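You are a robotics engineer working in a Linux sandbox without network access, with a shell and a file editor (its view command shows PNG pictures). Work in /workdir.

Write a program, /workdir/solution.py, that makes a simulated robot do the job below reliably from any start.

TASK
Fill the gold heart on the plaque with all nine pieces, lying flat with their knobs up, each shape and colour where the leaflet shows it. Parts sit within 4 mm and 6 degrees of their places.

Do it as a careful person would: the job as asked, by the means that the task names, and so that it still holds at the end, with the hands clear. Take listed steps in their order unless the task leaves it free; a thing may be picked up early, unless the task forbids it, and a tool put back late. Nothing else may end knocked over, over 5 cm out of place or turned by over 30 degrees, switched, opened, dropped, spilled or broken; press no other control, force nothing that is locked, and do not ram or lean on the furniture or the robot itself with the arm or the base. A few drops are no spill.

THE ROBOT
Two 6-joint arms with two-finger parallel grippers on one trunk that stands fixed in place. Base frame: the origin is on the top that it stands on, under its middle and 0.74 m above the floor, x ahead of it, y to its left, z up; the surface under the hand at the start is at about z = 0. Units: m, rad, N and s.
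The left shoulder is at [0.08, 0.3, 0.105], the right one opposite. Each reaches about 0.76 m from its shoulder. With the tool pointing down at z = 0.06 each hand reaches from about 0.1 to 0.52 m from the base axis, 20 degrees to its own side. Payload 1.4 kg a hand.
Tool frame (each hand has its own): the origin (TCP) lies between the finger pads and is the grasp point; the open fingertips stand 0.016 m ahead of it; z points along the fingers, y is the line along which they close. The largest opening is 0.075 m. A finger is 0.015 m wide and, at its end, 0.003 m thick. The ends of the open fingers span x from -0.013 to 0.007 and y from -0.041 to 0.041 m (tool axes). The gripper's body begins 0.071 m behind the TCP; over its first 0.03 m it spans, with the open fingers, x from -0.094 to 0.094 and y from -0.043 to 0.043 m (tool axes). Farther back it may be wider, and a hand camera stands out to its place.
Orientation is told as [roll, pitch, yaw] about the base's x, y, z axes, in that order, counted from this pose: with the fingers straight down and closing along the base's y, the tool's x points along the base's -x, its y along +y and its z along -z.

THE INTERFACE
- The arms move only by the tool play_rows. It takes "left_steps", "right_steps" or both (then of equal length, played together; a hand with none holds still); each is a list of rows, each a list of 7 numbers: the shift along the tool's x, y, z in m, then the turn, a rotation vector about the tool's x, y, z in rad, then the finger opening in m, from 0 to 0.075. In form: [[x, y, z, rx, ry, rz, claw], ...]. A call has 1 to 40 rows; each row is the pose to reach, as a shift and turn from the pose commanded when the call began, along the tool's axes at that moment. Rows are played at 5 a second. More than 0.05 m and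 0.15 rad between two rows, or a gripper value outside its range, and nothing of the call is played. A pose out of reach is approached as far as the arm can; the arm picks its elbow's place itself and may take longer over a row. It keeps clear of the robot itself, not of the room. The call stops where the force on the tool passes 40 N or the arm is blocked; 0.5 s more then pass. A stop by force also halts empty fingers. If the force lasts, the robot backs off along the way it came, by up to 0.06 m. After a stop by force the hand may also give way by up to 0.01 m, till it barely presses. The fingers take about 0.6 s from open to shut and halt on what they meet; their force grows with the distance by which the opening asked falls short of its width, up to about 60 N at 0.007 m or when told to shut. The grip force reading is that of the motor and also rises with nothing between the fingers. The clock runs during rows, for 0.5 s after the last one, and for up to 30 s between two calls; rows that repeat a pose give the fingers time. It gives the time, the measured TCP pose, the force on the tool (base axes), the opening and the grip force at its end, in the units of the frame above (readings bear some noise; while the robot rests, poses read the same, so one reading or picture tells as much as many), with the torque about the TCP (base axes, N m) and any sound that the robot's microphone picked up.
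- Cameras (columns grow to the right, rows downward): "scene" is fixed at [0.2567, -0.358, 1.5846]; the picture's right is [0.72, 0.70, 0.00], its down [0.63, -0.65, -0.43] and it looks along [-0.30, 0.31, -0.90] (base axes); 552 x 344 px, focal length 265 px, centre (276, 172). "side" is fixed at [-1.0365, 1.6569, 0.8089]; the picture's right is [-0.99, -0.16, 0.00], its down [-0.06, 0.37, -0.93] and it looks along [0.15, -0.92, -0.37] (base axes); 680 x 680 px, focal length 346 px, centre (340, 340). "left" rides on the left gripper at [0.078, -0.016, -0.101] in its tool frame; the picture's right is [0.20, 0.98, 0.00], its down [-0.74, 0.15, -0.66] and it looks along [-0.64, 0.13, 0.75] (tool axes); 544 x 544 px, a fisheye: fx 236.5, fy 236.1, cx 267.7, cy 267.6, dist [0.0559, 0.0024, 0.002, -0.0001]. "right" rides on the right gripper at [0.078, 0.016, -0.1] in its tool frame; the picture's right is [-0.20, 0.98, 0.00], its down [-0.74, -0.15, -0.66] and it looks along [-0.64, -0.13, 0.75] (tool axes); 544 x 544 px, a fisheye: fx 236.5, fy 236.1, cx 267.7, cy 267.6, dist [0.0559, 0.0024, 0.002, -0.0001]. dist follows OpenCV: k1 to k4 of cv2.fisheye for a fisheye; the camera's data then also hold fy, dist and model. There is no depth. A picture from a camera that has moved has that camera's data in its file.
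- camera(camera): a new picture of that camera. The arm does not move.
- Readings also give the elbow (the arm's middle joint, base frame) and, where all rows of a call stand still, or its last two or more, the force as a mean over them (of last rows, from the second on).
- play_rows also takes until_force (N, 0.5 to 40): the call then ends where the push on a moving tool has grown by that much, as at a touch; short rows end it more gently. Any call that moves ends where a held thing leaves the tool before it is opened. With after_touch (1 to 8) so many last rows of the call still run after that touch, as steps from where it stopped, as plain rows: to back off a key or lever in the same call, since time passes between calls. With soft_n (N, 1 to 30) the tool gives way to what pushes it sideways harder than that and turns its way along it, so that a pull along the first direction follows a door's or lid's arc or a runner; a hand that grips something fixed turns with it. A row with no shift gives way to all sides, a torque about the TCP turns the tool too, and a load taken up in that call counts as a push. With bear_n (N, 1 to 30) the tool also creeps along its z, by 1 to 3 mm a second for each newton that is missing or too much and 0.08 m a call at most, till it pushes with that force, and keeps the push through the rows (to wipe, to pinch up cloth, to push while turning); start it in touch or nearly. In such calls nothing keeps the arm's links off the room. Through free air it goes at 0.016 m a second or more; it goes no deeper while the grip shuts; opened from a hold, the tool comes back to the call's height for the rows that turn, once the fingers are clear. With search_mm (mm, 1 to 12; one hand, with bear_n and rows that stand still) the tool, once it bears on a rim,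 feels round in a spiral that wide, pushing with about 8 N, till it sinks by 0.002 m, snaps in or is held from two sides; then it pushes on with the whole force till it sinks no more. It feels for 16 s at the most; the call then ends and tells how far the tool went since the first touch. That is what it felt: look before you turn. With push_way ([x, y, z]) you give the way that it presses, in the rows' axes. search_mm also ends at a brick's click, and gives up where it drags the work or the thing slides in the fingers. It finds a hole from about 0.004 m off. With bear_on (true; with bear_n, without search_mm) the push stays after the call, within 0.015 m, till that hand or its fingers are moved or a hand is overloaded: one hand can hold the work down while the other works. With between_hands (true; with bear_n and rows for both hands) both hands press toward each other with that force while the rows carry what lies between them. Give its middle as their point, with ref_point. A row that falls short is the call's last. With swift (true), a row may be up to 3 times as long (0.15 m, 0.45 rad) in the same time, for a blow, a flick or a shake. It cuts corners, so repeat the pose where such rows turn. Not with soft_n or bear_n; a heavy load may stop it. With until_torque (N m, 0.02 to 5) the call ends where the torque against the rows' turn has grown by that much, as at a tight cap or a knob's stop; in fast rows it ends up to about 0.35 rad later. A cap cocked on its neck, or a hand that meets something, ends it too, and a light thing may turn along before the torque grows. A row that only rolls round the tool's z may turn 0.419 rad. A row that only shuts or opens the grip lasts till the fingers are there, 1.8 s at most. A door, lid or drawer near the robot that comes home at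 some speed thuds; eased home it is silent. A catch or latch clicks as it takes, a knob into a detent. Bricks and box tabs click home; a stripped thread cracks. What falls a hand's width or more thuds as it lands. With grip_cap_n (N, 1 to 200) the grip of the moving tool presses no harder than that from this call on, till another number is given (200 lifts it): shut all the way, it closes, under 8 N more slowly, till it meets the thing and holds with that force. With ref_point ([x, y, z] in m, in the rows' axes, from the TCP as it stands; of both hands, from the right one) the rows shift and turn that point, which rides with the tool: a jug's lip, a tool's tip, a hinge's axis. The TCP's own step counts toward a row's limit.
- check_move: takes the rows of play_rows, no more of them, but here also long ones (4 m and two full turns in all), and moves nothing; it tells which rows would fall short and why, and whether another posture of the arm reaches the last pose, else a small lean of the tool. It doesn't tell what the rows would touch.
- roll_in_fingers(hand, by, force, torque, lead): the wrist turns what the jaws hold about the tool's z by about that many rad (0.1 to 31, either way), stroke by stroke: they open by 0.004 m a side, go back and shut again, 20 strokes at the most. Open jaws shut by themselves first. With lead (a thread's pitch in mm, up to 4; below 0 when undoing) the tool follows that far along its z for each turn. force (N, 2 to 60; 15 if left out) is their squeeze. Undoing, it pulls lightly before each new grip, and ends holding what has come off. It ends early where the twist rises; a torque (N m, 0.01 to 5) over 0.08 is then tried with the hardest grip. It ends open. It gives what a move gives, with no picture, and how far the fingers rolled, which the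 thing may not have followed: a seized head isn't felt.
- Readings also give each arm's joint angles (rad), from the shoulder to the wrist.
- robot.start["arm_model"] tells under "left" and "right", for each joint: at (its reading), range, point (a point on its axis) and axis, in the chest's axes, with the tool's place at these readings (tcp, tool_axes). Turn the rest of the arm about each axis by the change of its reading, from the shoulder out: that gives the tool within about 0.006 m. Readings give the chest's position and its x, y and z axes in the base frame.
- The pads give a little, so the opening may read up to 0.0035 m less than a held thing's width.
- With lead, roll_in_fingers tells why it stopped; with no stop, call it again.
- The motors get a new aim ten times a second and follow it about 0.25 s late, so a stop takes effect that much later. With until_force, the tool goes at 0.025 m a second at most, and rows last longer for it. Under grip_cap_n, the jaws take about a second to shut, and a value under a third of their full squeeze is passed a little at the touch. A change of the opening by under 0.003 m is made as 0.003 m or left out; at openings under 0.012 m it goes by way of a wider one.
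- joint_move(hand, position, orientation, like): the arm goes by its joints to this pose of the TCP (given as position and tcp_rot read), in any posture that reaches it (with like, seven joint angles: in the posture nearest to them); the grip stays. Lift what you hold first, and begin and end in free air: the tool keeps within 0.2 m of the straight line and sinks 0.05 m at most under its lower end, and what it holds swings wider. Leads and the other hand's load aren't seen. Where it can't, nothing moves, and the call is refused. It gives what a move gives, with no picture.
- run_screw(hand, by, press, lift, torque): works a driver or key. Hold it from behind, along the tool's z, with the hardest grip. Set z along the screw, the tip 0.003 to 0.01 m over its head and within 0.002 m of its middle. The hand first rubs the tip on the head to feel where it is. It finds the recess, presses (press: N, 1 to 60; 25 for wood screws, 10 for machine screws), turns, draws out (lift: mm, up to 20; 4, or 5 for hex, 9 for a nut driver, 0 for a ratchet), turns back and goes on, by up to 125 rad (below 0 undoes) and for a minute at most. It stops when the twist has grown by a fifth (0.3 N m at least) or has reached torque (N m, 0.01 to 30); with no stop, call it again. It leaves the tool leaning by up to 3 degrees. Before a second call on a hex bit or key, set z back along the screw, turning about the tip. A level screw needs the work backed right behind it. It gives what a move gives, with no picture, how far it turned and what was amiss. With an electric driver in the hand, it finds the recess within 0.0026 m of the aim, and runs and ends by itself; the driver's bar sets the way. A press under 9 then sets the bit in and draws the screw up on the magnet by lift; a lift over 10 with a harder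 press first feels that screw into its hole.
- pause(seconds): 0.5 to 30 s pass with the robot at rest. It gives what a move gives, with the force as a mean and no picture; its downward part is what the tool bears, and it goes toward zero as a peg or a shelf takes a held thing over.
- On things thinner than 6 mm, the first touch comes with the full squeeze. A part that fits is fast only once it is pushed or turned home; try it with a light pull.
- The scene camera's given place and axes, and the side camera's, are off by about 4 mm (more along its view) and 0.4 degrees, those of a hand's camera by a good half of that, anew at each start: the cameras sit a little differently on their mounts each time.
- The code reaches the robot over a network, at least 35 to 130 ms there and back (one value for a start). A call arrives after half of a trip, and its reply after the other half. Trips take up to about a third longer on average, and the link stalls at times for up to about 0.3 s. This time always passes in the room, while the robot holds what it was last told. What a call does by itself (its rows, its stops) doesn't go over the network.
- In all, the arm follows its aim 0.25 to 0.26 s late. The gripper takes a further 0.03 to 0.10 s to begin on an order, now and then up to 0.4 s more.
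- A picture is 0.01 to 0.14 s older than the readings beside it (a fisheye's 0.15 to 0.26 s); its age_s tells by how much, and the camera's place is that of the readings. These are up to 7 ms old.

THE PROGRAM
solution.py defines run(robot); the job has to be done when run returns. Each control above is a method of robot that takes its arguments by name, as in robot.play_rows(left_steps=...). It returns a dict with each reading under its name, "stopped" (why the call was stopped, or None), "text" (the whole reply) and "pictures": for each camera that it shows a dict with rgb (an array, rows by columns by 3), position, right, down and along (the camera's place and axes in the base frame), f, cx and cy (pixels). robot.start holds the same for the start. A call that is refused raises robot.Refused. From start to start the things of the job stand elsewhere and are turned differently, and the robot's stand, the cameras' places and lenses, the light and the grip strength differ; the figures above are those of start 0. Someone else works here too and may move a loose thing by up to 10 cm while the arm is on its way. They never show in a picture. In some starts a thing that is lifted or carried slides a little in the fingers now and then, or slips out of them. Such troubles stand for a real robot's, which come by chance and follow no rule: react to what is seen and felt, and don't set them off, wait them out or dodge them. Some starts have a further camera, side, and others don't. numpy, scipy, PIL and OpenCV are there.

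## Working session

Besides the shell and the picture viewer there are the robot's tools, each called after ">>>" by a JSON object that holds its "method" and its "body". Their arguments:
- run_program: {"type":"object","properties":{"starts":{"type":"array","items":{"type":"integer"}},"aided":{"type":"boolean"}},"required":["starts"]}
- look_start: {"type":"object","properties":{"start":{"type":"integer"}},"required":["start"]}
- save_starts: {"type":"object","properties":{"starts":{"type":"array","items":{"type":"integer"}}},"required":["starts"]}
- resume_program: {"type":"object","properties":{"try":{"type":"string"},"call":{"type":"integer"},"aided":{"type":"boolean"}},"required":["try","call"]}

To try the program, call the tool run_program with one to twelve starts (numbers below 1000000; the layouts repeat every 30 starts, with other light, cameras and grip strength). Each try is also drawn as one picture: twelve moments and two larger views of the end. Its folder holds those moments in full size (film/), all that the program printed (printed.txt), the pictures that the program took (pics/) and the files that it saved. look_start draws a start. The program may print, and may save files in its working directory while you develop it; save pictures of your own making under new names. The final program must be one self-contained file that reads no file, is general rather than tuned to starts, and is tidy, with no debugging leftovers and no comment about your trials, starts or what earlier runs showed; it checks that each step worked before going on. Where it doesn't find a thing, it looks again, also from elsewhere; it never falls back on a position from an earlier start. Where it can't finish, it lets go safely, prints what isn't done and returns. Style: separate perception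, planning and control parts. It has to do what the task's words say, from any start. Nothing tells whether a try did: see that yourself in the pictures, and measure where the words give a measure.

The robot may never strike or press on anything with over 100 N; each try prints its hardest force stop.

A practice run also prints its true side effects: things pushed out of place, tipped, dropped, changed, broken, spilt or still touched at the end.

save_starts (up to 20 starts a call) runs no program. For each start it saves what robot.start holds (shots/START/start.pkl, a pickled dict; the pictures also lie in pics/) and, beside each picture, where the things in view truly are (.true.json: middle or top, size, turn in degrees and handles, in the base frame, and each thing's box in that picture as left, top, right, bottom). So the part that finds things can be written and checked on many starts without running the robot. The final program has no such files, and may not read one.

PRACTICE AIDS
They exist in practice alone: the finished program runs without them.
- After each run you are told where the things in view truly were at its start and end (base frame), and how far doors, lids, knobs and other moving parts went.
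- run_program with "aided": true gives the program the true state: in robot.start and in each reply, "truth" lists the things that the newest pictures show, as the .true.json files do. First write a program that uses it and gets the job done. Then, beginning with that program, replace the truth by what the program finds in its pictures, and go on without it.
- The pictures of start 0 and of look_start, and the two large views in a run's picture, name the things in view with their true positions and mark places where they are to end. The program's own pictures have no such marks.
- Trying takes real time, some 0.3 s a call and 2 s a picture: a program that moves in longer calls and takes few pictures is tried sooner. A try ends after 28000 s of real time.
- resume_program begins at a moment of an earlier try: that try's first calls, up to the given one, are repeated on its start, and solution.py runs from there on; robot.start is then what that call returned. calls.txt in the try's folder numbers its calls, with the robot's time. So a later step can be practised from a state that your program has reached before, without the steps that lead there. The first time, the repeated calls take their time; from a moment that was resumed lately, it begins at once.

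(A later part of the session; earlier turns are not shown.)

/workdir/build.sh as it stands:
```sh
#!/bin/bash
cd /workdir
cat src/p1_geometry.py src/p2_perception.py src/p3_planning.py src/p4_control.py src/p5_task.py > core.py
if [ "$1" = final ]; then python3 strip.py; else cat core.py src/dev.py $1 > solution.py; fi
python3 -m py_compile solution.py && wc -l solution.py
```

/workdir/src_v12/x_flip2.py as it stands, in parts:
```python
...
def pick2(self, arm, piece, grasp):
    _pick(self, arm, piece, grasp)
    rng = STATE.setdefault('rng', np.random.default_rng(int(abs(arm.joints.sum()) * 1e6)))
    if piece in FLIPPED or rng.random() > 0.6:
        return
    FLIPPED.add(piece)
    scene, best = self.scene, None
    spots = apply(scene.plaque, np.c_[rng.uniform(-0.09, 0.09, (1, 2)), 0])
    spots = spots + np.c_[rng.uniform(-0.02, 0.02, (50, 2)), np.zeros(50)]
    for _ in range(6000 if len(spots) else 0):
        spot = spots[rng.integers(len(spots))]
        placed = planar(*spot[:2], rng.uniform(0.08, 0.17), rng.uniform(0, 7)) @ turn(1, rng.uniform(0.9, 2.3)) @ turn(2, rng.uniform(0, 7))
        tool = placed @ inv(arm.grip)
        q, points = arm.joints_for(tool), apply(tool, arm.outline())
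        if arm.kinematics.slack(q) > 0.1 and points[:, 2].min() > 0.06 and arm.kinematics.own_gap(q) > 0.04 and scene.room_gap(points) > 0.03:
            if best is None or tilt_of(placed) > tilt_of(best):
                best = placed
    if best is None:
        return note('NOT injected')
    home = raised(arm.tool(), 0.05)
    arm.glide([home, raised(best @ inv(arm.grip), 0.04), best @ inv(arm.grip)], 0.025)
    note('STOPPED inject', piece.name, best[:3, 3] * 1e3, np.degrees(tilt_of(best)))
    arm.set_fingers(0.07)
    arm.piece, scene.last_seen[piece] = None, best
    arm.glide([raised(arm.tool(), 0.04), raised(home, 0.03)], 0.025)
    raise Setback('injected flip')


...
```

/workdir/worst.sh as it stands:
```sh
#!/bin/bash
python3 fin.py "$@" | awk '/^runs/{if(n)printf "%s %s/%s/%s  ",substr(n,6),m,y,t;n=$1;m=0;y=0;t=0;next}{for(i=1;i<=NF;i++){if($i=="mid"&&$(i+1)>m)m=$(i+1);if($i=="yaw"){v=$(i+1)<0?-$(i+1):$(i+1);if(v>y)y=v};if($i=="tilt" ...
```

```bash
cd /workdir && ./worst.sh 030; grep -n -B8 -A8 "arm was blocked" runs/030_start177/notes.txt | cut -c1-260; echo; grep -n -B6 -A6 "NOT CONFIRMED orange" runs/030_start177/notes.txt | cut -c1-220; echo; grep -nE "TURN|pinched|SETBACK" runs/030_start18[01]/notes.txt | cut -c1-200
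```

```text
030_start177 2.3/1.0/0  030_start179 3.0/1.0/0  030_start180 2.9/1.0/0  030_start181 2.3/2.0/0  030_start182 2.1/2.0/0  030_start183 2.3/2/0
152-[266 p97 588s]       flat purple slanted piece 0.83 0.83 [ 1.9 -0.1  0.4  3.6 -5.3 -1.2] 0.66
153-[266 p97 588s]       flat yellow triangle 0.94 0.86 [  1.5  -2.1   0.3   2.2 -11.   -7.3] 0.49
154-[266 p97 588s]       flat pink quarter 1.0 0.91 [  0.8  -1.6   0.3  -0.6 -25.3  -4.6] 1.03
155-[266 p97 588s] ===== red quarter left spot None cost 4.31
156-[268 p98 593s] pick change [1.6 0.7 1.  0.  0.  1.4] 1.0 0.89
157-[270 p99 597s] grasp miss [1.3 0.3 1.3] 1.0 0.6
158-[273 p100 601s]       held 0.67 0.49 1.0 [-0.4 -0.1 -0.2  3.9 -5.4 -4.6] 0.59
159-[274 p100 612s] STOPPED time_s: 612.4 | left_position: [0.4382, -0.2612, 0.2031] | left_tcp_rot: [1.345, -0.216, -1.941] | left_contact_force: [0.9, -0.2, 0.0] | left_ft_torque: [0.02, -0.05, -0.01] | left_gripper_width: 0.0114 | left_grip_force: 53.5 | le
160:[274 p100 612s] SETBACK left arm: stopped in row 40 (left hand): the arm was blocked; the commanded pose is now the measured one
161-[286 p102 642s] ===== red quarter right spot None cost 5.05
162-[288 p103 648s] pick change [-3.9 -1.   2.2  0.   0.   3.8] 1.0 0.88
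163-[290 p104 652s] grasp miss [-1.8 -1.3 -2.4] 0.98 0.67
164-[293 p105 656s]       held 0.04 0.04 1.0 [ 0.5  1.5  0.5  4.3 -9.  13.9] 2.1
165-[295 p106 661s]       held 0.97 0.76 False False False
166-[297 p107 664s]       held 0.96 0.75 False False False
167-[297 p107 664s]    crossing [  3.6   0.1   0.9  14.9 -12.5  10.5] above 13.16
168-[298 p107 666s]    crossing [ 0.9 -0.1  0.3 -0.9  1.   0.1] above 6.26

71-[142 p52 341s]       flat teal square 0.99 0.92 [ 0.2 -0.4  0.6 11.2 -5.5  2.2] 1.0
72-[142 p52 341s]       flat orange long piece 0.96 0.87 [ 3.3  2.6  0.5  5.3 -5.  -5.3] 0.67
73-[142 p52 341s]       flat purple slanted piece 0.96 0.94 [ 4.   2.5  0.4  2.1 -5.2 -3.7] 0.58
74-[144 p53 345s]       flat teal square 0.97 0.87 [ 0.3 -0.4  0.6 15.4 -7.4  2. ] 1.13
75-[144 p53 345s]       flat orange long piece 0.97 0.87 [  3.3   2.6   0.4   6.7 -12.8  -5.5] 0.89
76-[144 p53 345s]       flat purple slanted piece 0.96 0.96 [  4.    2.4   0.4  -1.  -17.8  -3.3] 0.72
77:[144 p53 345s] NOT CONFIRMED orange long piece
78-[144 p53 345s] NOT CONFIRMED purple slanted piece
79-[146 p54 347s] ===== purple slanted piece left spot [384.3 279.8] cost 4.71
80-[148 p55 354s] pick change [-0.4  1.   0.4  0.   0.  -8.1] 0.94 0.96
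81-[150 p56 359s] grasp miss [-1.5  2.1 -2.5] 0.99 0.69
82-[153 p57 363s]       held 0.0 0.0 0.99 [ 1.5 -1.1  1.  -2.1 -0.2  3.7] 2.44
83-[155 p58 366s]       held 0.99 0.68 False False False

runs/030_start180/notes.txt:26:[75 p28 204s] SETBACK injected flip
runs/030_start180/notes.txt:57:[131 p46 336s] SETBACK injected flip
runs/030_start180/notes.txt:58:[173 p65 468s] TURN purple slanted piece right 0.87 [ 486.5  623.3 -612.3  355.4 -174.4   13.3] 0.3
runs/030_start180/notes.txt:59:[176 p65 485s] pinched 22.6
runs/030_start180/notes.txt:60:[176 p65 485s] SETBACK the fingers did not shut on the purple slanted piece
runs/030_start180/notes.txt:61:[217 p84 623s] TURN purple slanted piece right 0.88 [ 477.   632.  -610.8  353.8 -172.5   12.4] 0.3
runs/030_start180/notes.txt:62:[220 p84 641s] pinched 7.0
runs/030_start180/notes.txt:108:[300 p110 814s] SETBACK injected flip
runs/030_start180/notes.txt:175:[391 p141 1006s] SETBACK injected flip
runs/030_start180/notes.txt:176:[432 p160 1115s] TURN pink wedge right 1.13 [-583.3  709.7 -395.   396.4 -165.9   16. ] 0.0
runs/030_start180/notes.txt:177:[435 p160 1128s] pinched 7.0
runs/030_start180/notes.txt:178:[480 p179 1242s] TURN pink wedge right 1.19 [-352.8  860.  -368.7  391.3 -163.7   14.9] 0.0
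runs/030_start180/notes.txt:179:[483 p179 1253s] pinched 6.9
runs/030_start180/notes.txt:181:[484 p179 1258s] SETBACK right arm: stopped in row 18 (right hand): the held thing left the tool; the commanded pose is now the measured one
runs/030_start180/notes.txt:182:[528 p198 1363s] TURN pink wedge right 1.18 [-263.3  880.1 -395.1  381.1 -147.8   15.9] 0.0
runs/030_start180/notes.txt:183:[531 p198 1375s] pinched 6.9
runs/030_start181/notes.txt:72:[135 p50 293s] SETBACK injected flip
runs/030_start181/notes.txt:73:[153 p58 339s] TURN pink quarter right 0.89 [-369.1  571.8 -732.7  409.9 -261.9   25.6] 0.15
runs/030_start181/notes.txt:74:[156 p58 353s] pinched 7.0
runs/030_start181/notes.txt:103:[212 p75 482s] SETBACK injected flip
runs/030_start181/notes.txt:154:[277 p98 620s] SETBACK injected flip
runs/030_start181/notes.txt:155:[319 p117 735s] TURN pink wedge left 1.31 [-863.4 -245.8 -440.7  349.9  408.2   19.8] 0.0
runs/030_start181/notes.txt:156:[322 p117 749s] pinched 22.0
runs/030_start181/notes.txt:157:[322 p117 749s] SETBACK the fingers did not shut on the pink wedge
```

```bash
cd /workdir && sed -e 's/if piece in FLIPPED or rng.random() > 0.6:/if len(FLIPPED) > 0 or rng.random() > 0.2 + 0.08 * len(self.scene.seated):/' -e "s/return note('NOT injected')/FLIPPED.clear(); return note('NOT injected')/" src/x_flip2.py > src/x_flip3.py && grep -n FLIPPED src/x_flip3.py && ./build.sh src/x_flip3.py && rm -rf src_v13 && cp -r src src_v13
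```

```text
3:FLIPPED = set()
10:    if len(FLIPPED) > 0 or rng.random() > 0.2 + 0.08 * len(self.scene.seated):
12:    FLIPPED.add(piece)
25:        FLIPPED.clear(); return note('NOT injected')
1970 solution.py
```

>>> {"method": "run_program", "body": {"starts": [184,185,186,187,188,189,190,191], "aided": true}}

```text
start 184: the program ran to its end; ended at 597 s after 290 calls; force stops 0; side effects: none; picture: runs/031_start184/film.png
truly, at the start (base frame, m): heart plaque middle [0.289, 0.044, 0.019], turned -90.0 degrees; teal square piece middle [0.193, 0.347, 0.021], turned -35.0 degrees; orange long piece middle [0.311, -0.303, 0.021], turned -140.0 degrees; purple slanted piece middle [0.418, 0.363, 0.021], turned -146.0 degrees; yellow triangle piece middle [0.238, -0.166, 0.021], turned -104.0 degrees; red quarter piece middle [0.454, -0.155, 0.021], turned -136.0 degrees; pink quarter piece middle [0.162, 0.228, 0.021], turned -14.0 degrees; blue quarter piece middle [0.454, 0.127, 0.021], turned -137.0 degrees; green wedge piece middle [0.429, 0.262, 0.021], turned 79.0 degrees; pink wedge piece middle [0.463, 0.022, 0.021], turned -61.0 degrees; heart mosaic project board middle [0.334, 0.044, 0.005], turned -90.0 degrees; heart mosaic leaflet middle [0.623, 0.105, 0.133], turned -91.0 degrees; cardboard base middle [0.206, 0.533, 0.005], turned 99.0 degrees
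truly, at the end (base frame, m): heart plaque middle [0.289, 0.044, 0.019], turned -90.0 degrees; teal square piece middle [0.247, 0.044, 0.034], turned -90.0 degrees; orange long piece middle [0.297, 0.011, 0.034], turned -90.0 degrees; purple slanted piece middle [0.298, 0.061, 0.034], turned 90.0 degrees; yellow triangle piece middle [0.281, 0.094, 0.034], turned -90.0 degrees; red quarter piece middle [0.338, 0.078, 0.034], turned -90.0 degrees; pink quarter piece middle [0.314, 0.102, 0.034], turned -90.0 degrees; blue quarter piece middle [0.315, -0.014, 0.034], turned -91.0 degrees; green wedge piece middle [0.339, -0.009, 0.034], turned -91.0 degrees; pink wedge piece middle [0.339, 0.029, 0.034], turned -90.0 degrees; cardboard base middle [0.206, 0.533, 0.005], turned 99.0 degrees; heart mosaic project board middle [0.334, 0.044, 0.005], turned -90.0 degrees; heart mosaic leaflet middle [0.623, 0.105, 0.133], turned -91.0 degrees
Setback: the teal square needs another grasp.
[86 p33 202s] STOPPED inject purple slanted piece [222.3 -19.4 164.6] 93.29
Setback: injected flip.
All nine pieces lie in the heart.

start 185: the program ran to its end; ended at 652 s after 306 calls; force stops 0; side effects: none; picture: runs/031_start185/film.png
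truly, at the start (base frame, m): heart plaque middle [0.287, 0.058, 0.019], turned -89.0 degrees; teal square piece middle [0.232, 0.378, 0.021], turned 81.0 degrees; orange long piece middle [0.291, -0.246, 0.021], turned 115.0 degrees; purple slanted piece middle [0.377, 0.437, 0.022], turned 11.0 degrees; yellow triangle piece middle [0.237, -0.095, 0.021], turned 125.0 degrees; red quarter piece middle [0.372, -0.11, 0.021], turned -106.0 degrees; pink quarter piece middle [0.227, 0.231, 0.021], turned 5.0 degrees; blue quarter piece middle [0.458, 0.148, 0.021], turned 135.0 degrees; green wedge piece middle [0.437, 0.261, 0.021], turned 164.0 degrees; pink wedge piece middle [0.455, -0.038, 0.021], turned 161.0 degrees; heart mosaic project board middle [0.332, 0.059, 0.005], turned -89.0 degrees; cardboard base middle [0.285, 0.534, 0.005], turned 91.0 degrees; heart mosaic leaflet middle [0.628, 0.04, 0.133], turned -90.0 degrees
truly, at the end (base frame, m): heart plaque middle [0.287, 0.058, 0.019], turned -89.0 degrees; teal square piece middle [0.245, 0.058, 0.034], turned 1.0 degrees; orange long piece middle [0.295, 0.025, 0.034], turned -89.0 degrees; purple slanted piece middle [0.295, 0.076, 0.034], turned -89.0 degrees; yellow triangle piece middle [0.278, 0.109, 0.034], turned -89.0 degrees; red quarter piece middle [0.336, 0.093, 0.034], turned -89.0 degrees; pink quarter piece middle [0.311, 0.116, 0.034], turned -89.0 degrees; blue quarter piece middle [0.312, 0.001, 0.034], turned -90.0 degrees; green wedge piece middle [0.338, 0.006, 0.034], turned -91.0 degrees; pink wedge piece middle [0.337, 0.044, 0.034], turned -89.0 degrees; cardboard base middle [0.285, 0.534, 0.005], turned 91.0 degrees; heart mosaic project board middle [0.332, 0.059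, 0.005], turned -89.0 degrees
[57 p23 147s] STOPPED inject orange long piece [235.2 145.7 153.5] 94.55
Setback: injected flip.
[152 p59 333s] NOT CONFIRMED yellow triangle
All nine pieces lie in the heart.

start 186: the program ran to its end; ended at 588 s after 278 calls; force stops 0; side effects: none; picture: runs/031_start186/film.png
truly, at the start (base frame, m): heart plaque middle [0.339, -0.006, 0.019], turned -90.0 degrees; teal square piece middle [0.23, 0.312, 0.021], turned 154.0 degrees; orange long piece middle [0.438, -0.293, 0.021], turned 172.0 degrees; purple slanted piece middle [0.481, 0.266, 0.021], turned 105.0 degrees; yellow triangle piece middle [0.267, -0.243, 0.021], turned 142.0 degrees; red quarter piece middle [0.497, -0.138, 0.021], turned -100.0 degrees; pink quarter piece middle [0.222, 0.188, 0.021], turned 90.0 degrees; blue quarter piece middle [0.494, 0.099, 0.021], turned -1.0 degrees; green wedge piece middle [0.422, 0.19, 0.021], turned 65.0 degrees; pink wedge piece middle [0.527, -0.009, 0.021], turned -71.0 degrees; cardboard base middle [0.345, 0.475, 0.005], turned 85.0 degrees; heart mosaic project board middle [0.384, -0.006, 0.005], turned -90.0 degrees; heart mosaic leaflet middle [0.675, 0.061, 0.133], turned -90.0 degrees
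truly, at the end (base frame, m): heart plaque middle [0.339, -0.006, 0.019], turned -90.0 degrees; teal square piece middle [0.297, -0.006, 0.034], turned 0.0 degrees; orange long piece middle [0.347, -0.039, 0.034], turned -90.0 degrees; purple slanted piece middle [0.348, 0.011, 0.034], turned 90.0 degrees; yellow triangle piece middle [0.33, 0.044, 0.034], turned -90.0 degrees; red quarter piece middle [0.388, 0.028, 0.034], turned -90.0 degrees; pink quarter piece middle [0.364, 0.051, 0.034], turned -90.0 degrees; blue quarter piece middle [0.365, -0.065, 0.034], turned -91.0 degrees; green wedge piece middle [0.389, -0.058, 0.034], turned -91.0 degrees; pink wedge piece middle [0.389, -0.021, 0.034], turned -91.0 degrees; cardboard base middle [0.345, 0.475, 0.005], turned 85.0 degrees; heart mosaic project board middle [0.384, -0.006, 0.005], turned -90.0 degrees
[164 p61 361s] STOPPED inject red quarter [408.    9.6 151.2] 95.37
Setback: injected flip.
All nine pieces lie in the heart.

start 187: the program ran to its end; ended at 577 s after 270 calls; force stops 0; side effects: none; picture: runs/031_start187/film.png
truly, at the start (base frame, m): heart plaque middle [0.289, 0.044, 0.019], turned -90.0 degrees; teal square piece middle [0.236, 0.373, 0.021], turned -121.0 degrees; orange long piece middle [0.328, -0.279, 0.021], turned 155.0 degrees; purple slanted piece middle [0.358, 0.427, 0.022], turned 170.0 degrees; yellow triangle piece middle [0.242, -0.149, 0.021], turned -20.0 degrees; red quarter piece middle [0.452, -0.007, 0.021], turned -156.0 degrees; pink quarter piece middle [0.16, 0.201, 0.02], turned -71.0 degrees; blue quarter piece middle [0.458, 0.263, 0.021], turned -51.0 degrees; green wedge piece middle [0.35, 0.245, 0.021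], turned 175.0 degrees; pink wedge piece middle [0.347, -0.117, 0.021], turned 5.0 degrees; cardboard base middle [0.292, 0.519, 0.005], turned 90.0 degrees; heart mosaic project board middle [0.334, 0.044, 0.005], turned -90.0 degrees; heart mosaic leaflet middle [0.619, 0.044, 0.133], turned -90.0 degrees
truly, at the end (base frame, m): heart plaque middle [0.289, 0.044, 0.019], turned -90.0 degrees; teal square piece middle [0.247, 0.044, 0.034], turned -180.0 degrees; orange long piece middle [0.297, 0.011, 0.034], turned -90.0 degrees; purple slanted piece middle [0.297, 0.061, 0.034], turned 90.0 degrees; yellow triangle piece middle [0.28, 0.094, 0.034], turned -90.0 degrees; red quarter piece middle [0.339, 0.079, 0.034], turned -90.0 degrees; pink quarter piece middle [0.314, 0.101, 0.034], turned -89.0 degrees; blue quarter piece middle [0.315, -0.014, 0.034], turned -90.0 degrees; green wedge piece middle [0.34, -0.008, 0.034], turned -91.0 degrees; pink wedge piece middle [0.339, 0.029, 0.034], turned -90.0 degrees; cardboard base middle [0.292, 0.519, 0.005], turned 90.0 degrees; heart mosaic project board middle [0.334, 0.044, 0.005], turned -90.0 degrees
Setback: the teal square needs another grasp.
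[37 p16 113s] STOPPED inject teal square [255.7  38.3 154.7] 92.07
Setback: injected flip.
All nine pieces lie in the heart.

start 188: the program ran to its end; ended at 745 s after 341 calls; force stops 0; side effects: none; picture: runs/031_start188/film.png
truly, at the start (base frame, m): heart plaque middle [0.339, 0.094, 0.019], turned -90.0 degrees; teal square piece middle [0.326, 0.487, 0.018], turned -53.0 degrees; orange long piece middle [0.35, -0.281, 0.021], turned -118.0 degrees; purple slanted piece middle [0.449, 0.439, 0.021], turned -76.0 degrees; yellow triangle piece middle [0.324, -0.072, 0.021], turned -10.0 degrees; red quarter piece middle [0.521, 0.028, 0.021], turned -3.0 degrees; pink quarter piece middle [0.28, 0.296, 0.021], turned -7.0 degrees; blue quarter piece middle [0.464, 0.307, 0.021], turned 81.0 degrees; green wedge piece middle [0.5, 0.108, 0.021], turned -24.0 degrees; pink wedge piece middle [0.44, -0.089, 0.021], turned 76.0 degrees; heart mosaic project board middle [0.384, 0.094, 0.005], turned -90.0 degrees; heart mosaic leaflet middle [0.671, 0.081, 0.133], turned -90.0 degrees; cardboard base middle [0.304, 0.611, 0.005], turned 97.0 degrees; short divider middle [0.302, 0.354, -0.263], turned -90.0 degrees; desk caddy project board middle [0.372, 0.094, -0.28], turned -90.0 degrees
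truly, at the end (base frame, m): heart plaque middle [0.339, 0.094, 0.019], turned -90.0 degrees; teal square piece middle [0.297, 0.094, 0.034], turned -180.0 degrees; orange long piece middle [0.348, 0.061, 0.034], turned -89.0 degrees; purple slanted piece middle [0.348, 0.111, 0.034], turned 91.0 degrees; yellow triangle piece middle [0.331, 0.144, 0.034], turned -89.0 degrees; red quarter piece middle [0.389, 0.128, 0.034], turned -88.0 degrees; pink quarter piece middle [0.364, 0.152, 0.034], turned -89.0 degrees; blue quarter piece middle [0.364, 0.036, 0.034], turned -90.0 degrees; green wedge piece middle [0.39, 0.042, 0.034], turned -90.0 degrees; pink wedge piece middle [0.389, 0.08, 0.034], turned -89.0 degrees; cardboard base middle [0.304, 0.611, 0.005], turned 97.0 degrees; heart mosaic project board middle [0.384, 0.094, 0.005], turned -90.0 degrees
[92 p35 200s] STOPPED inject purple slanted piece [394.6  39.9 163.4] 94.8
Setback: injected flip.
[135 p54 340s] TURN purple slanted piece left 0.97 [ 301.   594.4 -745.7  413.8   10.    40.7] 0.15
All nine pieces lie in the heart.

start 189: the program ran to its end; ended at 563 s after 273 calls; force stops 0; side effects: none; picture: runs/031_start189/film.png
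truly, at the start (base frame, m): heart plaque middle [0.339, -0.006, 0.019], turned -90.0 degrees; teal square piece middle [0.265, 0.386, 0.018], turned -29.0 degrees; orange long piece middle [0.419, -0.371, 0.021], turned -122.0 degrees; purple slanted piece middle [0.405, 0.33, 0.021], turned -5.0 degrees; yellow triangle piece middle [0.219, -0.196, 0.021], turned 76.0 degrees; red quarter piece middle [0.51, -0.059, 0.021], turned 126.0 degrees; pink quarter piece middle [0.281, 0.19, 0.021], turned -83.0 degrees; blue quarter piece middle [0.529, 0.129, 0.021], turned -175.0 degrees; green wedge piece middle [0.433, 0.196, 0.021], turned -81.0 degrees; pink wedge piece middle [0.392, -0.211, 0.021], turned -141.0 degrees; cardboard base middle [0.398, 0.502, 0.005], turned 91.0 degrees; heart mosaic project board middle [0.384, -0.006, 0.005], turned -90.0 degrees; heart mosaic leaflet middle [0.673, -0.019, 0.133], turned -91.0 degrees; short divider middle [0.302, 0.254, -0.263], turned -90.0 degrees
truly, at the end (base frame, m): heart plaque middle [0.339, -0.006, 0.019], turned -90.0 degrees; teal square piece middle [0.297, -0.006, 0.034], turned -90.0 degrees; orange long piece middle [0.348, -0.039, 0.034], turned -89.0 degrees; purple slanted piece middle [0.347, 0.011, 0.034], turned 91.0 degrees; yellow triangle piece middle [0.331, 0.045, 0.034], turned -90.0 degrees; red quarter piece middle [0.389, 0.029, 0.034], turned -89.0 degrees; pink quarter piece middle [0.365, 0.053, 0.034], turned -89.0 degrees; blue quarter piece middle [0.365, -0.064, 0.034], turned -90.0 degrees; green wedge piece middle [0.39, -0.057, 0.034], turned -90.0 degrees; pink wedge piece middle [0.389, -0.021, 0.034], turned -89.0 degrees; cardboard base middle [0.398,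 0.502, 0.005], turned 91.0 degrees; heart mosaic project board middle [0.384, -0.006, 0.005], turned -90.0 degrees
[85 p33 191s] STOPPED inject purple slanted piece [345.9  14.9 162.4] 90.41
Setback: injected flip.
All nine pieces lie in the heart.

start 190: the program ran to its end; ended at 755 s after 337 calls; force stops 0; side effects: none; picture: runs/031_start190/film.png
truly, at the start (base frame, m): heart plaque middle [0.289, 0.094, 0.019], turned -90.0 degrees; teal square piece middle [0.247, 0.479, 0.02], turned -144.0 degrees; orange long piece middle [0.301, -0.213, 0.021], turned -148.0 degrees; purple slanted piece middle [0.376, 0.466, 0.021], turned 93.0 degrees; yellow triangle piece middle [0.157, -0.09, 0.019], turned -68.0 degrees; red quarter piece middle [0.467, 0.141, 0.021], turned -98.0 degrees; pink quarter piece middle [0.235, 0.323, 0.021], turned 73.0 degrees; blue quarter piece middle [0.445, 0.313, 0.021], turned -62.0 degrees; green wedge piece middle [0.349, 0.308, 0.021], turned 15.0 degrees; pink wedge piece middle [0.437, 0.009, 0.021], turned 122.0 degrees; heart mosaic project board middle [0.334, 0.094, 0.005], turned -90.0 degrees; heart mosaic leaflet middle [0.624, 0.094, 0.133], turned -91.0 degrees; cardboard base middle [0.229, 0.574, 0.005], turned 89.0 degrees
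truly, at the end (base frame, m): heart plaque middle [0.289, 0.094, 0.019], turned -90.0 degrees; teal square piece middle [0.247, 0.094, 0.034], turned 90.0 degrees; orange long piece middle [0.297, 0.06, 0.034], turned -90.0 degrees; purple slanted piece middle [0.298, 0.111, 0.034], turned -90.0 degrees; yellow triangle piece middle [0.28, 0.144, 0.034], turned -90.0 degrees; red quarter piece middle [0.339, 0.128, 0.034], turned -90.0 degrees; pink quarter piece middle [0.314, 0.151, 0.034], turned -89.0 degrees; blue quarter piece middle [0.314, 0.036, 0.034], turned -90.0 degrees; green wedge piece middle [0.34, 0.042, 0.034], turned -90.0 degrees; pink wedge piece middle [0.339, 0.079, 0.034], turned -90.0 degrees; cardboard base middle [0.229, 0.574, 0.005], turned 89.0 degrees; heart mosaic project board middle [0.334, 0.094, 0.005], turned -90.0 degrees; heart mosaic leaflet middle [0.624, 0.094, 0.133], turned -91.0 degrees
[98 p37 223s] STOPPED inject purple slanted piece [381.3  73.  157.9] 93.72
Setback: injected flip.
[131 p50 350s] TURN purple slanted piece left 1.49 [-768.8   72.7 -635.4  435.4   77.5   24.9] 0.15
All nine pieces lie in the heart.

start 191: the program ran to its end; ended at 596 s after 287 calls; force stops 0; side effects: none; picture: runs/031_start191/film.png
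truly, at the start (base frame, m): heart plaque middle [0.289, 0.044, 0.019], turned -90.0 degrees; teal square piece middle [0.238, 0.413, 0.021], turned 160.0 degrees; orange long piece middle [0.457, -0.185, 0.021], turned 167.0 degrees; purple slanted piece middle [0.412, 0.345, 0.021], turned -17.0 degrees; yellow triangle piece middle [0.209, -0.194, 0.021], turned -103.0 degrees; red quarter piece middle [0.335, -0.169, 0.021], turned -85.0 degrees; pink quarter piece middle [0.186, 0.224, 0.021], turned -158.0 degrees; blue quarter piece middle [0.452, -0.023, 0.021], turned 25.0 degrees; green wedge piece middle [0.318, 0.218, 0.021], turned 41.0 degrees; pink wedge piece middle [0.48, 0.103, 0.021], turned 15.0 degrees; heart mosaic project board middle [0.334, 0.044, 0.005], turned -90.0 degrees; heart mosaic leaflet middle [0.624, 0.049, 0.133], turned -92.0 degrees; cardboard base middle [0.207, 0.546, 0.005], turned 91.0 degrees
truly, at the end (base frame, m): heart plaque middle [0.289, 0.044, 0.019], turned -90.0 degrees; teal square piece middle [0.247, 0.044, 0.034], turned 90.0 degrees; orange long piece middle [0.298, 0.011, 0.034], turned -90.0 degrees; purple slanted piece middle [0.3, 0.061, 0.034], turned -89.0 degrees; yellow triangle piece middle [0.281, 0.095, 0.034], turned -89.0 degrees; red quarter piece middle [0.34, 0.079, 0.034], turned -90.0 degrees; pink quarter piece middle [0.314, 0.102, 0.034], turned -89.0 degrees; blue quarter piece middle [0.314, -0.015, 0.034], turned -93.0 degrees; green wedge piece middle [0.34, -0.008, 0.034], turned -90.0 degrees; pink wedge piece middle [0.34, 0.029, 0.034], turned -91.0 degrees; cardboard base middle [0.207, 0.546, 0.005], turned 91.0 degrees; heart mosaic project board middle [0.334,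 0.044, 0.005], turned -90.0 degrees
[88 p33 207s] STOPPED inject purple slanted piece [269.1 -37.6 158.2] 93.07
Setback: injected flip.
[216 p80 460s] NOT SEATED 0
All nine pieces lie in the heart.
```

```bash
cd /workdir && ./worst.sh 031; ls -d runs/027*; ./build.sh src/x_flip2.py
```

```text
031_start184 2.4/1/0  031_start185 2.9/2/0  031_start186 2.3/1/0  031_start187 2.3/1.0/0  031_start188 3.2/2.0/0  031_start189 2.3/1.0/0  031_start190 2.3/1.0/0  031_start191 2.1/3/0
runs/027_start167
runs/027_start168
runs/027_start169
runs/027_start170
runs/027_start171
runs/027_start172
1970 solution.py
```

>>> {"method": "run_program", "body": {"starts": [167,168,169,170,171,172], "aided": true}}

```text
start 167: the program ran to its end; ended at 1560 s after 597 calls; force stops 0; side effects: none; picture: runs/032_start167/film.png
truly, at the start (base frame, m): heart plaque middle [0.435, -0.011, 0.019], turned 178.0 degrees; teal square piece middle [0.202, 0.282, 0.021], turned -177.0 degrees; orange long piece middle [0.481, -0.268, 0.021], turned -13.0 degrees; purple slanted piece middle [0.437, 0.351, 0.021], turned -66.0 degrees; yellow triangle piece middle [0.222, -0.21, 0.021], turned 107.0 degrees; red quarter piece middle [0.357, -0.192, 0.021], turned 66.0 degrees; pink quarter piece middle [0.221, 0.17, 0.021], turned 109.0 degrees; blue quarter piece middle [0.474, 0.179, 0.021], turned -39.0 degrees; green wedge piece middle [0.373, 0.143, 0.021], turned 120.0 degrees; pink wedge piece middle [0.503, -0.169, 0.021], turned -137.0 degrees; cardboard base middle [0.32, 0.486, 0.005], turned 106.0 degrees; heart mosaic project board middle [0.375, -0.011, 0.005], turned -89.0 degrees; heart mosaic leaflet middle [0.669, -0.006, 0.133], turned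 -90.0 degrees
truly, at the end (base frame, m): heart plaque middle [0.435, -0.011, 0.019], turned 178.0 degrees; teal square piece middle [0.436, 0.031, 0.034], turned -92.0 degrees; orange long piece middle [0.402, -0.018, 0.034], turned 179.0 degrees; purple slanted piece middle [0.452, -0.02, 0.034], turned 178.0 degrees; yellow triangle piece middle [0.486, -0.004, 0.034], turned 178.0 degrees; red quarter piece middle [0.468, -0.061, 0.034], turned 178.0 degrees; pink quarter piece middle [0.492, -0.038, 0.034], turned 178.0 degrees; blue quarter piece middle [0.376, -0.034, 0.034], turned 178.0 degrees; green wedge piece middle [0.383, -0.058, 0.034], turned 178.0 degrees; pink wedge piece middle [0.417, -0.059, 0.034], turned 179.0 degrees; cardboard base middle [0.32, 0.486, 0.005], turned 106.0 degrees; heart mosaic project board middle [0.375, -0.011, 0.005], turned -89.0 degrees
[83 p32 217s] STOPPED inject purple slanted piece [474.9 -98.3 156.3] 102.67
Setback: injected flip.
[115 p45 330s] TURN purple slanted piece right 1.35 [ 561.4 -826.9   33.9  497.7  -83.6   47.6] 0.0
[160 p59 444s] STOPPED inject yellow triangle [405.  -75.9 167.3] 105.58
Setback: injected flip.
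Setback: the yellow triangle needs another grasp.
Setback: the pink quarter needs another grasp.
[225 p81 613s] STOPPED inject pink quarter [448.6  52.  153.1] 100.72
Setback: injected flip.
[273 p100 792s] TURN pink quarter left 0.75 [ 413.2 -429.8 -802.8  478.5  104.    21.8] None
[280 p103 811s] TURN pink quarter right 1.03 [ 499.5 -461.  -733.4  479.6  108.7   26.2] 0.45
[329 p117 930s] NOT SEATED 0
[382 p135 1044s] STOPPED inject blue quarter [427.5  36.3 148.3] 96.2
Setback: injected flip.
[444 p156 1180s] STOPPED inject pink wedge [462.6  41.1 163.9] 98.48
Setback: injected flip.
[492 p175 1312s] TURN pink wedge left 1.11 [ 672.   631.1 -387.4  496.3   37.9   34.7] None
[499 p178 1330s] TURN pink wedge right 0.9 [ 436.8  872.5 -218.9  504.1   46.    27.7] 0.6
[544 p191 1439s] STOPPED inject green wedge [371.4 -53.5 164. ] 104.13
Setback: injected flip.
[562 p198 1483s] TURN green wedge right 1.08 [-212.   666.2 -715.   402.3  -95.7   33.1] 0.3
All nine pieces lie in the heart.

start 168: the program ran to its end; ended at 1014 s after 423 calls; force stops 0; side effects: none; picture: runs/032_start168/film.png
truly, at the start (base frame, m): heart plaque middle [0.289, -0.006, 0.019], turned -90.0 degrees; teal square piece middle [0.175, 0.261, 0.021], turned -7.0 degrees; orange long piece middle [0.3, -0.294, 0.021], turned 105.0 degrees; purple slanted piece middle [0.384, 0.336, 0.021], turned -25.0 degrees; yellow triangle piece middle [0.211, -0.178, 0.021], turned -160.0 degrees; red quarter piece middle [0.445, -0.116, 0.021], turned 177.0 degrees; pink quarter piece middle [0.182, 0.167, 0.021], turned -38.0 degrees; blue quarter piece middle [0.33, 0.186, 0.021], turned -115.0 degrees; green wedge piece middle [0.44, 0.022, 0.021], turned -24.0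 degrees; pink wedge piece middle [0.347, -0.206, 0.021], turned -6.0 degrees; cardboard base middle [0.284, 0.497, 0.005], turned 86.0 degrees; heart mosaic project board middle [0.334, -0.006, 0.005], turned -90.0 degrees; heart mosaic leaflet middle [0.624, -0.012, 0.133], turned -89.0 degrees
truly, at the end (base frame, m): heart plaque middle [0.289, -0.006, 0.019], turned -90.0 degrees; teal square piece middle [0.247, -0.006, 0.034], turned 0.0 degrees; orange long piece middle [0.297, -0.039, 0.034], turned -90.0 degrees; purple slanted piece middle [0.298, 0.011, 0.034], turned 91.0 degrees; yellow triangle piece middle [0.282, 0.044, 0.034], turned -89.0 degrees; red quarter piece middle [0.339, 0.029, 0.034], turned -89.0 degrees; pink quarter piece middle [0.315, 0.053, 0.034], turned -89.0 degrees; blue quarter piece middle [0.314, -0.064, 0.034], turned -91.0 degrees; green wedge piece middle [0.339, -0.057, 0.034], turned -90.0 degrees; pink wedge piece middle [0.34, -0.022, 0.034], turned -90.0 degrees; cardboard base middle [0.284, 0.497, 0.005], turned 86.0 degrees; heart mosaic project board middle [0.334, -0.006, 0.005], turned -90.0 degrees
[61 p24 160s] STOPPED inject orange long piece [365.3 -58.3 161.4] 93.55
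Setback: injected flip.
[106 p40 277s] STOPPED inject purple slanted piece [328.7 -85.  165.7] 95.3
Setback: injected flip.
[170 p62 416s] STOPPED inject pink quarter [ 314.3 -108.6  145.7] 93.82
Setback: injected flip.
[269 p95 609s] STOPPED inject pink wedge [252.6  81.5 152.3] 92.83
Setback: injected flip.
[317 p114 768s] TURN pink wedge left 1.02 [ 380.5 -682.  -624.6  278.1  125.    25.9] 0.3
[362 p128 869s] STOPPED inject green wedge [374.2 -70.  169.6] 96.36
Setback: injected flip.
All nine pieces lie in the heart.

start 169: the program ran to its end; ended at 857 s after 365 calls; force stops 0; side effects: none; picture: runs/032_start169/film.png
truly, at the start (base frame, m): heart plaque middle [0.339, 0.044, 0.019], turned -90.0 degrees; teal square piece middle [0.32, 0.274, 0.021], turned -166.0 degrees; orange long piece middle [0.45, -0.231, 0.021], turned -97.0 degrees; purple slanted piece middle [0.432, 0.402, 0.021], turned 48.0 degrees; yellow triangle piece middle [0.243, -0.211, 0.021], turned -26.0 degrees; red quarter piece middle [0.401, -0.115, 0.021], turned 113.0 degrees; pink quarter piece middle [0.215, 0.208, 0.021], turned 113.0 degrees; blue quarter piece middle [0.459, 0.235, 0.021], turned -119.0 degrees; green wedge piece middle [0.532, 0.105, 0.021], turned -69.0 degrees; pink wedge piece middle [0.51, -0.086, 0.021], turned -30.0 degrees; heart mosaic project board middle [0.384, 0.044, 0.005], turned -90.0 degrees; cardboard base middle [0.423, 0.547, 0.005], turned 104.0 degrees; heart mosaic leaflet middle [0.669, 0.044, 0.133], turned -90.0 degrees
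truly, at the end (base frame, m): heart plaque middle [0.339, 0.044, 0.019], turned -90.0 degrees; teal square piece middle [0.297, 0.044, 0.034], turned -180.0 degrees; orange long piece middle [0.348, 0.011, 0.034], turned -89.0 degrees; purple slanted piece middle [0.347, 0.061, 0.034], turned 91.0 degrees; yellow triangle piece middle [0.331, 0.095, 0.034], turned -89.0 degrees; red quarter piece middle [0.389, 0.079, 0.034], turned -90.0 degrees; pink quarter piece middle [0.364, 0.102, 0.034], turned -89.0 degrees; blue quarter piece middle [0.365, -0.014, 0.034], turned -90.0 degrees; green wedge piece middle [0.39, -0.009, 0.034], turned -90.0 degrees; pink wedge piece middle [0.39, 0.028, 0.034], turned -91.0 degrees; cardboard base middle [0.423, 0.547, 0.005], turned 104.0 degrees; heart mosaic project board middle [0.384, 0.044, 0.005], turned -90.0 degrees
Setback: the teal square needs another grasp.
[86 p33 197s] STOPPED inject purple slanted piece [331.6 112.6 148.9] 91.2
Setback: injected flip.
[103 p40 250s] TURN purple slanted piece left 0.92 [ 362.2  590.2 -721.4  359.8   87.1   33.1] 0.3
[244 p86 556s] STOPPED inject pink wedge [361.6  35.4 168.6] 103.43
Setback: injected flip.
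[296 p105 719s] TURN pink wedge left 1.36 [-802.3  147.  -578.5  357.4   41.1   46. ] 0.0
All nine pieces lie in the heart.

start 170: the program ran to its end; ended at 1103 s after 462 calls; force stops 0; side effects: none; picture: runs/032_start170/film.png
truly, at the start (base frame, m): heart plaque middle [0.339, 0.094, 0.019], turned -90.0 degrees; teal square piece middle [0.246, 0.426, 0.021], turned -13.0 degrees; orange long piece middle [0.375, -0.257, 0.021], turned 101.0 degrees; purple slanted piece middle [0.365, 0.377, 0.021], turned -28.0 degrees; yellow triangle piece middle [0.285, -0.094, 0.021], turned -146.0 degrees; red quarter piece middle [0.501, 0.072, 0.021], turned 113.0 degrees; pink quarter piece middle [0.209, 0.31, 0.02], turned 87.0 degrees; blue quarter piece middle [0.51, 0.196, 0.021], turned -45.0 degrees; green wedge piece middle [0.389, 0.249, 0.021], turned 133.0 degrees; pink wedge piece middle [0.495, -0.117, 0.021], turned -174.0 degrees; heart mosaic project board middle [0.384, 0.094, 0.005], turned -90.0 degrees; cardboard base middle [0.387, 0.586, 0.005], turned 105.0 degrees; heart mosaic leaflet middle [0.669, 0.094, 0.133], turned -90.0 degrees; desk caddy project board middle [0.372, 0.094, -0.28], turned -90.0 degrees
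truly, at the end (base frame, m): heart plaque middle [0.339, 0.094, 0.019], turned -90.0 degrees; teal square piece middle [0.297, 0.094, 0.034], turned 0.0 degrees; orange long piece middle [0.347, 0.061, 0.034], turned -90.0 degrees; purple slanted piece middle [0.348, 0.111, 0.034], turned -90.0 degrees; yellow triangle piece middle [0.331, 0.144, 0.034], turned -90.0 degrees; red quarter piece middle [0.389, 0.128, 0.034], turned -91.0 degrees; pink quarter piece middle [0.365, 0.152, 0.034], turned -90.0 degrees; blue quarter piece middle [0.365, 0.036, 0.034], turned -91.0 degrees; green wedge piece middle [0.39, 0.042, 0.034], turned -90.0 degrees; pink wedge piece middle [0.389, 0.079, 0.034], turned -90.0 degrees; cardboard base middle [0.387, 0.586, 0.005], turned 105.0 degrees; heart mosaic project board middle [0.384, 0.094, 0.005], turned -90.0 degrees
[34 p15 105s] STOPPED inject teal square [439.1  24.3 155.9] 95.2
Setback: injected flip.
[81 p34 267s] TURN teal square left 0.84 [ 610.1  -93.3 -786.8  480.4   25.8   25. ] 0.6
[228 p85 572s] STOPPED inject red quarter [337.7 122.1 167.8] 100.96
Setback: injected flip.
[245 p92 615s] TURN red quarter left 0.9 [ 717.7 -364.4 -593.5  282.   117.1   43.6] 0.3
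[292 p108 721s] NOT CONFIRMED orange long piece
[354 p130 842s] STOPPED inject pink wedge [421.   48.4 155. ] 106.16
Setback: injected flip.
[402 p149 970s] TURN pink wedge left 1.0 [-990.8  115.2  -71.3  399.5   52.    34.4] 0.0
All nine pieces lie in the heart.

start 171: the program ran to its end; ended at 1063 s after 458 calls; force stops 0; side effects: none; picture: runs/032_start171/film.png
truly, at the start (base frame, m): heart plaque middle [0.339, 0.044, 0.019], turned -90.0 degrees; teal square piece middle [0.218, 0.278, 0.021], turned -16.0 degrees; orange long piece middle [0.338, -0.277, 0.021], turned 156.0 degrees; purple slanted piece middle [0.418, 0.426, 0.022], turned 162.0 degrees; yellow triangle piece middle [0.252, -0.167, 0.021], turned 107.0 degrees; red quarter piece middle [0.528, -0.04, 0.021], turned 90.0 degrees; pink quarter piece middle [0.296, 0.418, 0.021], turned 86.0 degrees; blue quarter piece middle [0.502, 0.204, 0.021], turned -96.0 degrees; green wedge piece middle [0.421, 0.257, 0.021], turned 129.0 degrees; pink wedge piece middle [0.34, -0.169, 0.021], turned -120.0 degrees; cardboard base middle [0.342, 0.519, 0.005], turned 90.0 degrees; heart mosaic project board middle [0.384, 0.044, 0.005], turned -90.0 degrees; heart mosaic leaflet middle [0.674, 0.041, 0.133], turned -89.0 degrees
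truly, at the end (base frame, m): heart plaque middle [0.339, 0.044, 0.019], turned -90.0 degrees; teal square piece middle [0.297, 0.044, 0.034], turned -90.0 degrees; orange long piece middle [0.347, 0.011, 0.034], turned -90.0 degrees; purple slanted piece middle [0.347, 0.061, 0.034], turned -90.0 degrees; yellow triangle piece middle [0.33, 0.094, 0.034], turned -90.0 degrees; red quarter piece middle [0.388, 0.078, 0.034], turned -90.0 degrees; pink quarter piece middle [0.364, 0.101, 0.034], turned -90.0 degrees; blue quarter piece middle [0.364, -0.014, 0.034], turned -91.0 degrees; green wedge piece middle [0.39, -0.008, 0.034], turned -90.0 degrees; pink wedge piece middle [0.389, 0.029, 0.034], turned -90.0 degrees; cardboard base middle [0.342, 0.52, 0.005], turned 90.0 degrees; heart mosaic project board middle [0.384, 0.044, 0.005], turned -90.0 degrees
[59 p24 149s] STOPPED inject orange long piece [264.5 118.7 158.2] 94.62
Setback: injected flip.
[103 p40 259s] STOPPED inject purple slanted piece [399.9   6.8 147.3] 94.69
Setback: injected flip.
[143 p53 350s] STOPPED inject yellow triangle [311.3  52.3 165.7] 97.23
Setback: injected flip.
[193 p72 522s] TURN yellow triangle left 1.26 [ 886.7  354.9 -296.5  314.2   52.    43.7] 0.0
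[243 p89 630s] NOT CONFIRMED orange long piece
[243 p89 630s] NOT CONFIRMED purple slanted piece
All nine pieces lie in the heart.

start 172: the program ran to its end; ended at 1683 s after 580 calls; force stops 0; side effects: none; picture: runs/032_start172/film.png
truly, at the start (base frame, m): heart plaque middle [0.289, -0.056, 0.019], turned -90.0 degrees; teal square piece middle [0.296, 0.261, 0.021], turned -70.0 degrees; orange long piece middle [0.437, -0.39, 0.021], turned -179.0 degrees; purple slanted piece middle [0.421, 0.252, 0.021], turned -143.0 degrees; yellow triangle piece middle [0.219, -0.358, 0.021], turned 42.0 degrees; red quarter piece middle [0.439, -0.035, 0.021], turned 84.0 degrees; pink quarter piece middle [0.18, 0.114, 0.021], turned 125.0 degrees; blue quarter piece middle [0.449, 0.069, 0.021], turned 76.0 degrees; green wedge piece middle [0.354, 0.16, 0.021], turned 111.0 degrees; pink wedge piece middle [0.431, -0.207, 0.021], turned 40.0 degrees; cardboard base middle [0.267, 0.438, 0.005], turned 80.0 degrees; heart mosaic project board middle [0.334, -0.056, 0.005], turned -90.0 degrees; heart mosaic leaflet middle [0.619, -0.039, 0.133], turned -90.0 degrees; purple paper tube middle [0.322, -0.246, -0.244], turned -90.0 degrees; green paper tube middle [0.322, -0.356, -0.244], turned -90.0 degrees; short divider middle [0.252, 0.204, -0.263], turned -90.0 degrees
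truly, at the end (base frame, m): heart plaque middle [0.289, -0.056, 0.019], turned -90.0 degrees; teal square piece middle [0.247, -0.056, 0.034], turned -180.0 degrees; orange long piece middle [0.297, -0.089, 0.034], turned -90.0 degrees; purple slanted piece middle [0.297, -0.039, 0.034], turned 90.0 degrees; yellow triangle piece middle [0.28, -0.006, 0.034], turned -90.0 degrees; pink quarter piece middle [0.315, 0.002, 0.034], turned -90.0 degrees; blue quarter piece middle [0.314, -0.113, 0.034], turned -90.0 degrees; green wedge piece middle [0.341, -0.106, 0.034], turned -90.0 degrees; cardboard base middle [0.267, 0.438, 0.005], turned 80.0 degrees; heart mosaic project board middle [0.334, -0.056, 0.005], turned -90.0 degrees; red tape gun middle [0.351, 0.738, 0.029], turned 10.0 degrees; green paper tube middle [0.322, -0.356, -0.244], turned -90.0 degrees
[34 p15 107s] STOPPED inject teal square [366.7 -42.8 149.8] 95.8
Setback: injected flip.
[81 p31 223s] STOPPED inject orange long piece [278.4 -92.1 165.7] 92.6
Setback: injected flip.
Setback: the orange long piece was not found.
[164 p65 592s] TURN orange long piece right 0.86 [-566.8 -209.7 -796.7  330.6  -95.2   43.5] 0.15
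Setback: left arm: row 37 (row 37: the arm would meet the robot's body; short by 0.011 m and 0.035 rad).
[249 p91 799s] STOPPED inject yellow triangle [321.6 -98.7 146.9] 89.59
Setback: injected flip.
[267 p98 861s] TURN yellow triangle right 1.0 [ 850.   318.6 -419.5  324.2  -83.5   40.9] 0.45
Setback: the fingers did not shut on the yellow triangle.
[315 p117 1038s] TURN yellow triangle right 1.55 [-803.6  412.6 -429.   360.7  -91.1   31.3] 0.15
[360 p130 1154s] STOPPED inject pink quarter [ 298.1 -148.9  165.3] 97.67
Setback: injected flip.
[418 p150 1298s] STOPPED inject red quarter [338.7 -51.1 168.7] 93.47
Setback: injected flip.
[457 p163 1397s] STOPPED inject blue quarter [322.7 -77.4 167.3] 106.95
Setback: injected flip.
[526 p188 1563s] STOPPED inject green wedge [264.3 -66.  160.9] 92.21
Setback: injected flip.
[544 p195 1608s] TURN green wedge right 1.08 [ 757.3 -269.9 -594.8  208.5  -84.    39.3] 0.0
All nine pieces lie in the heart.
```

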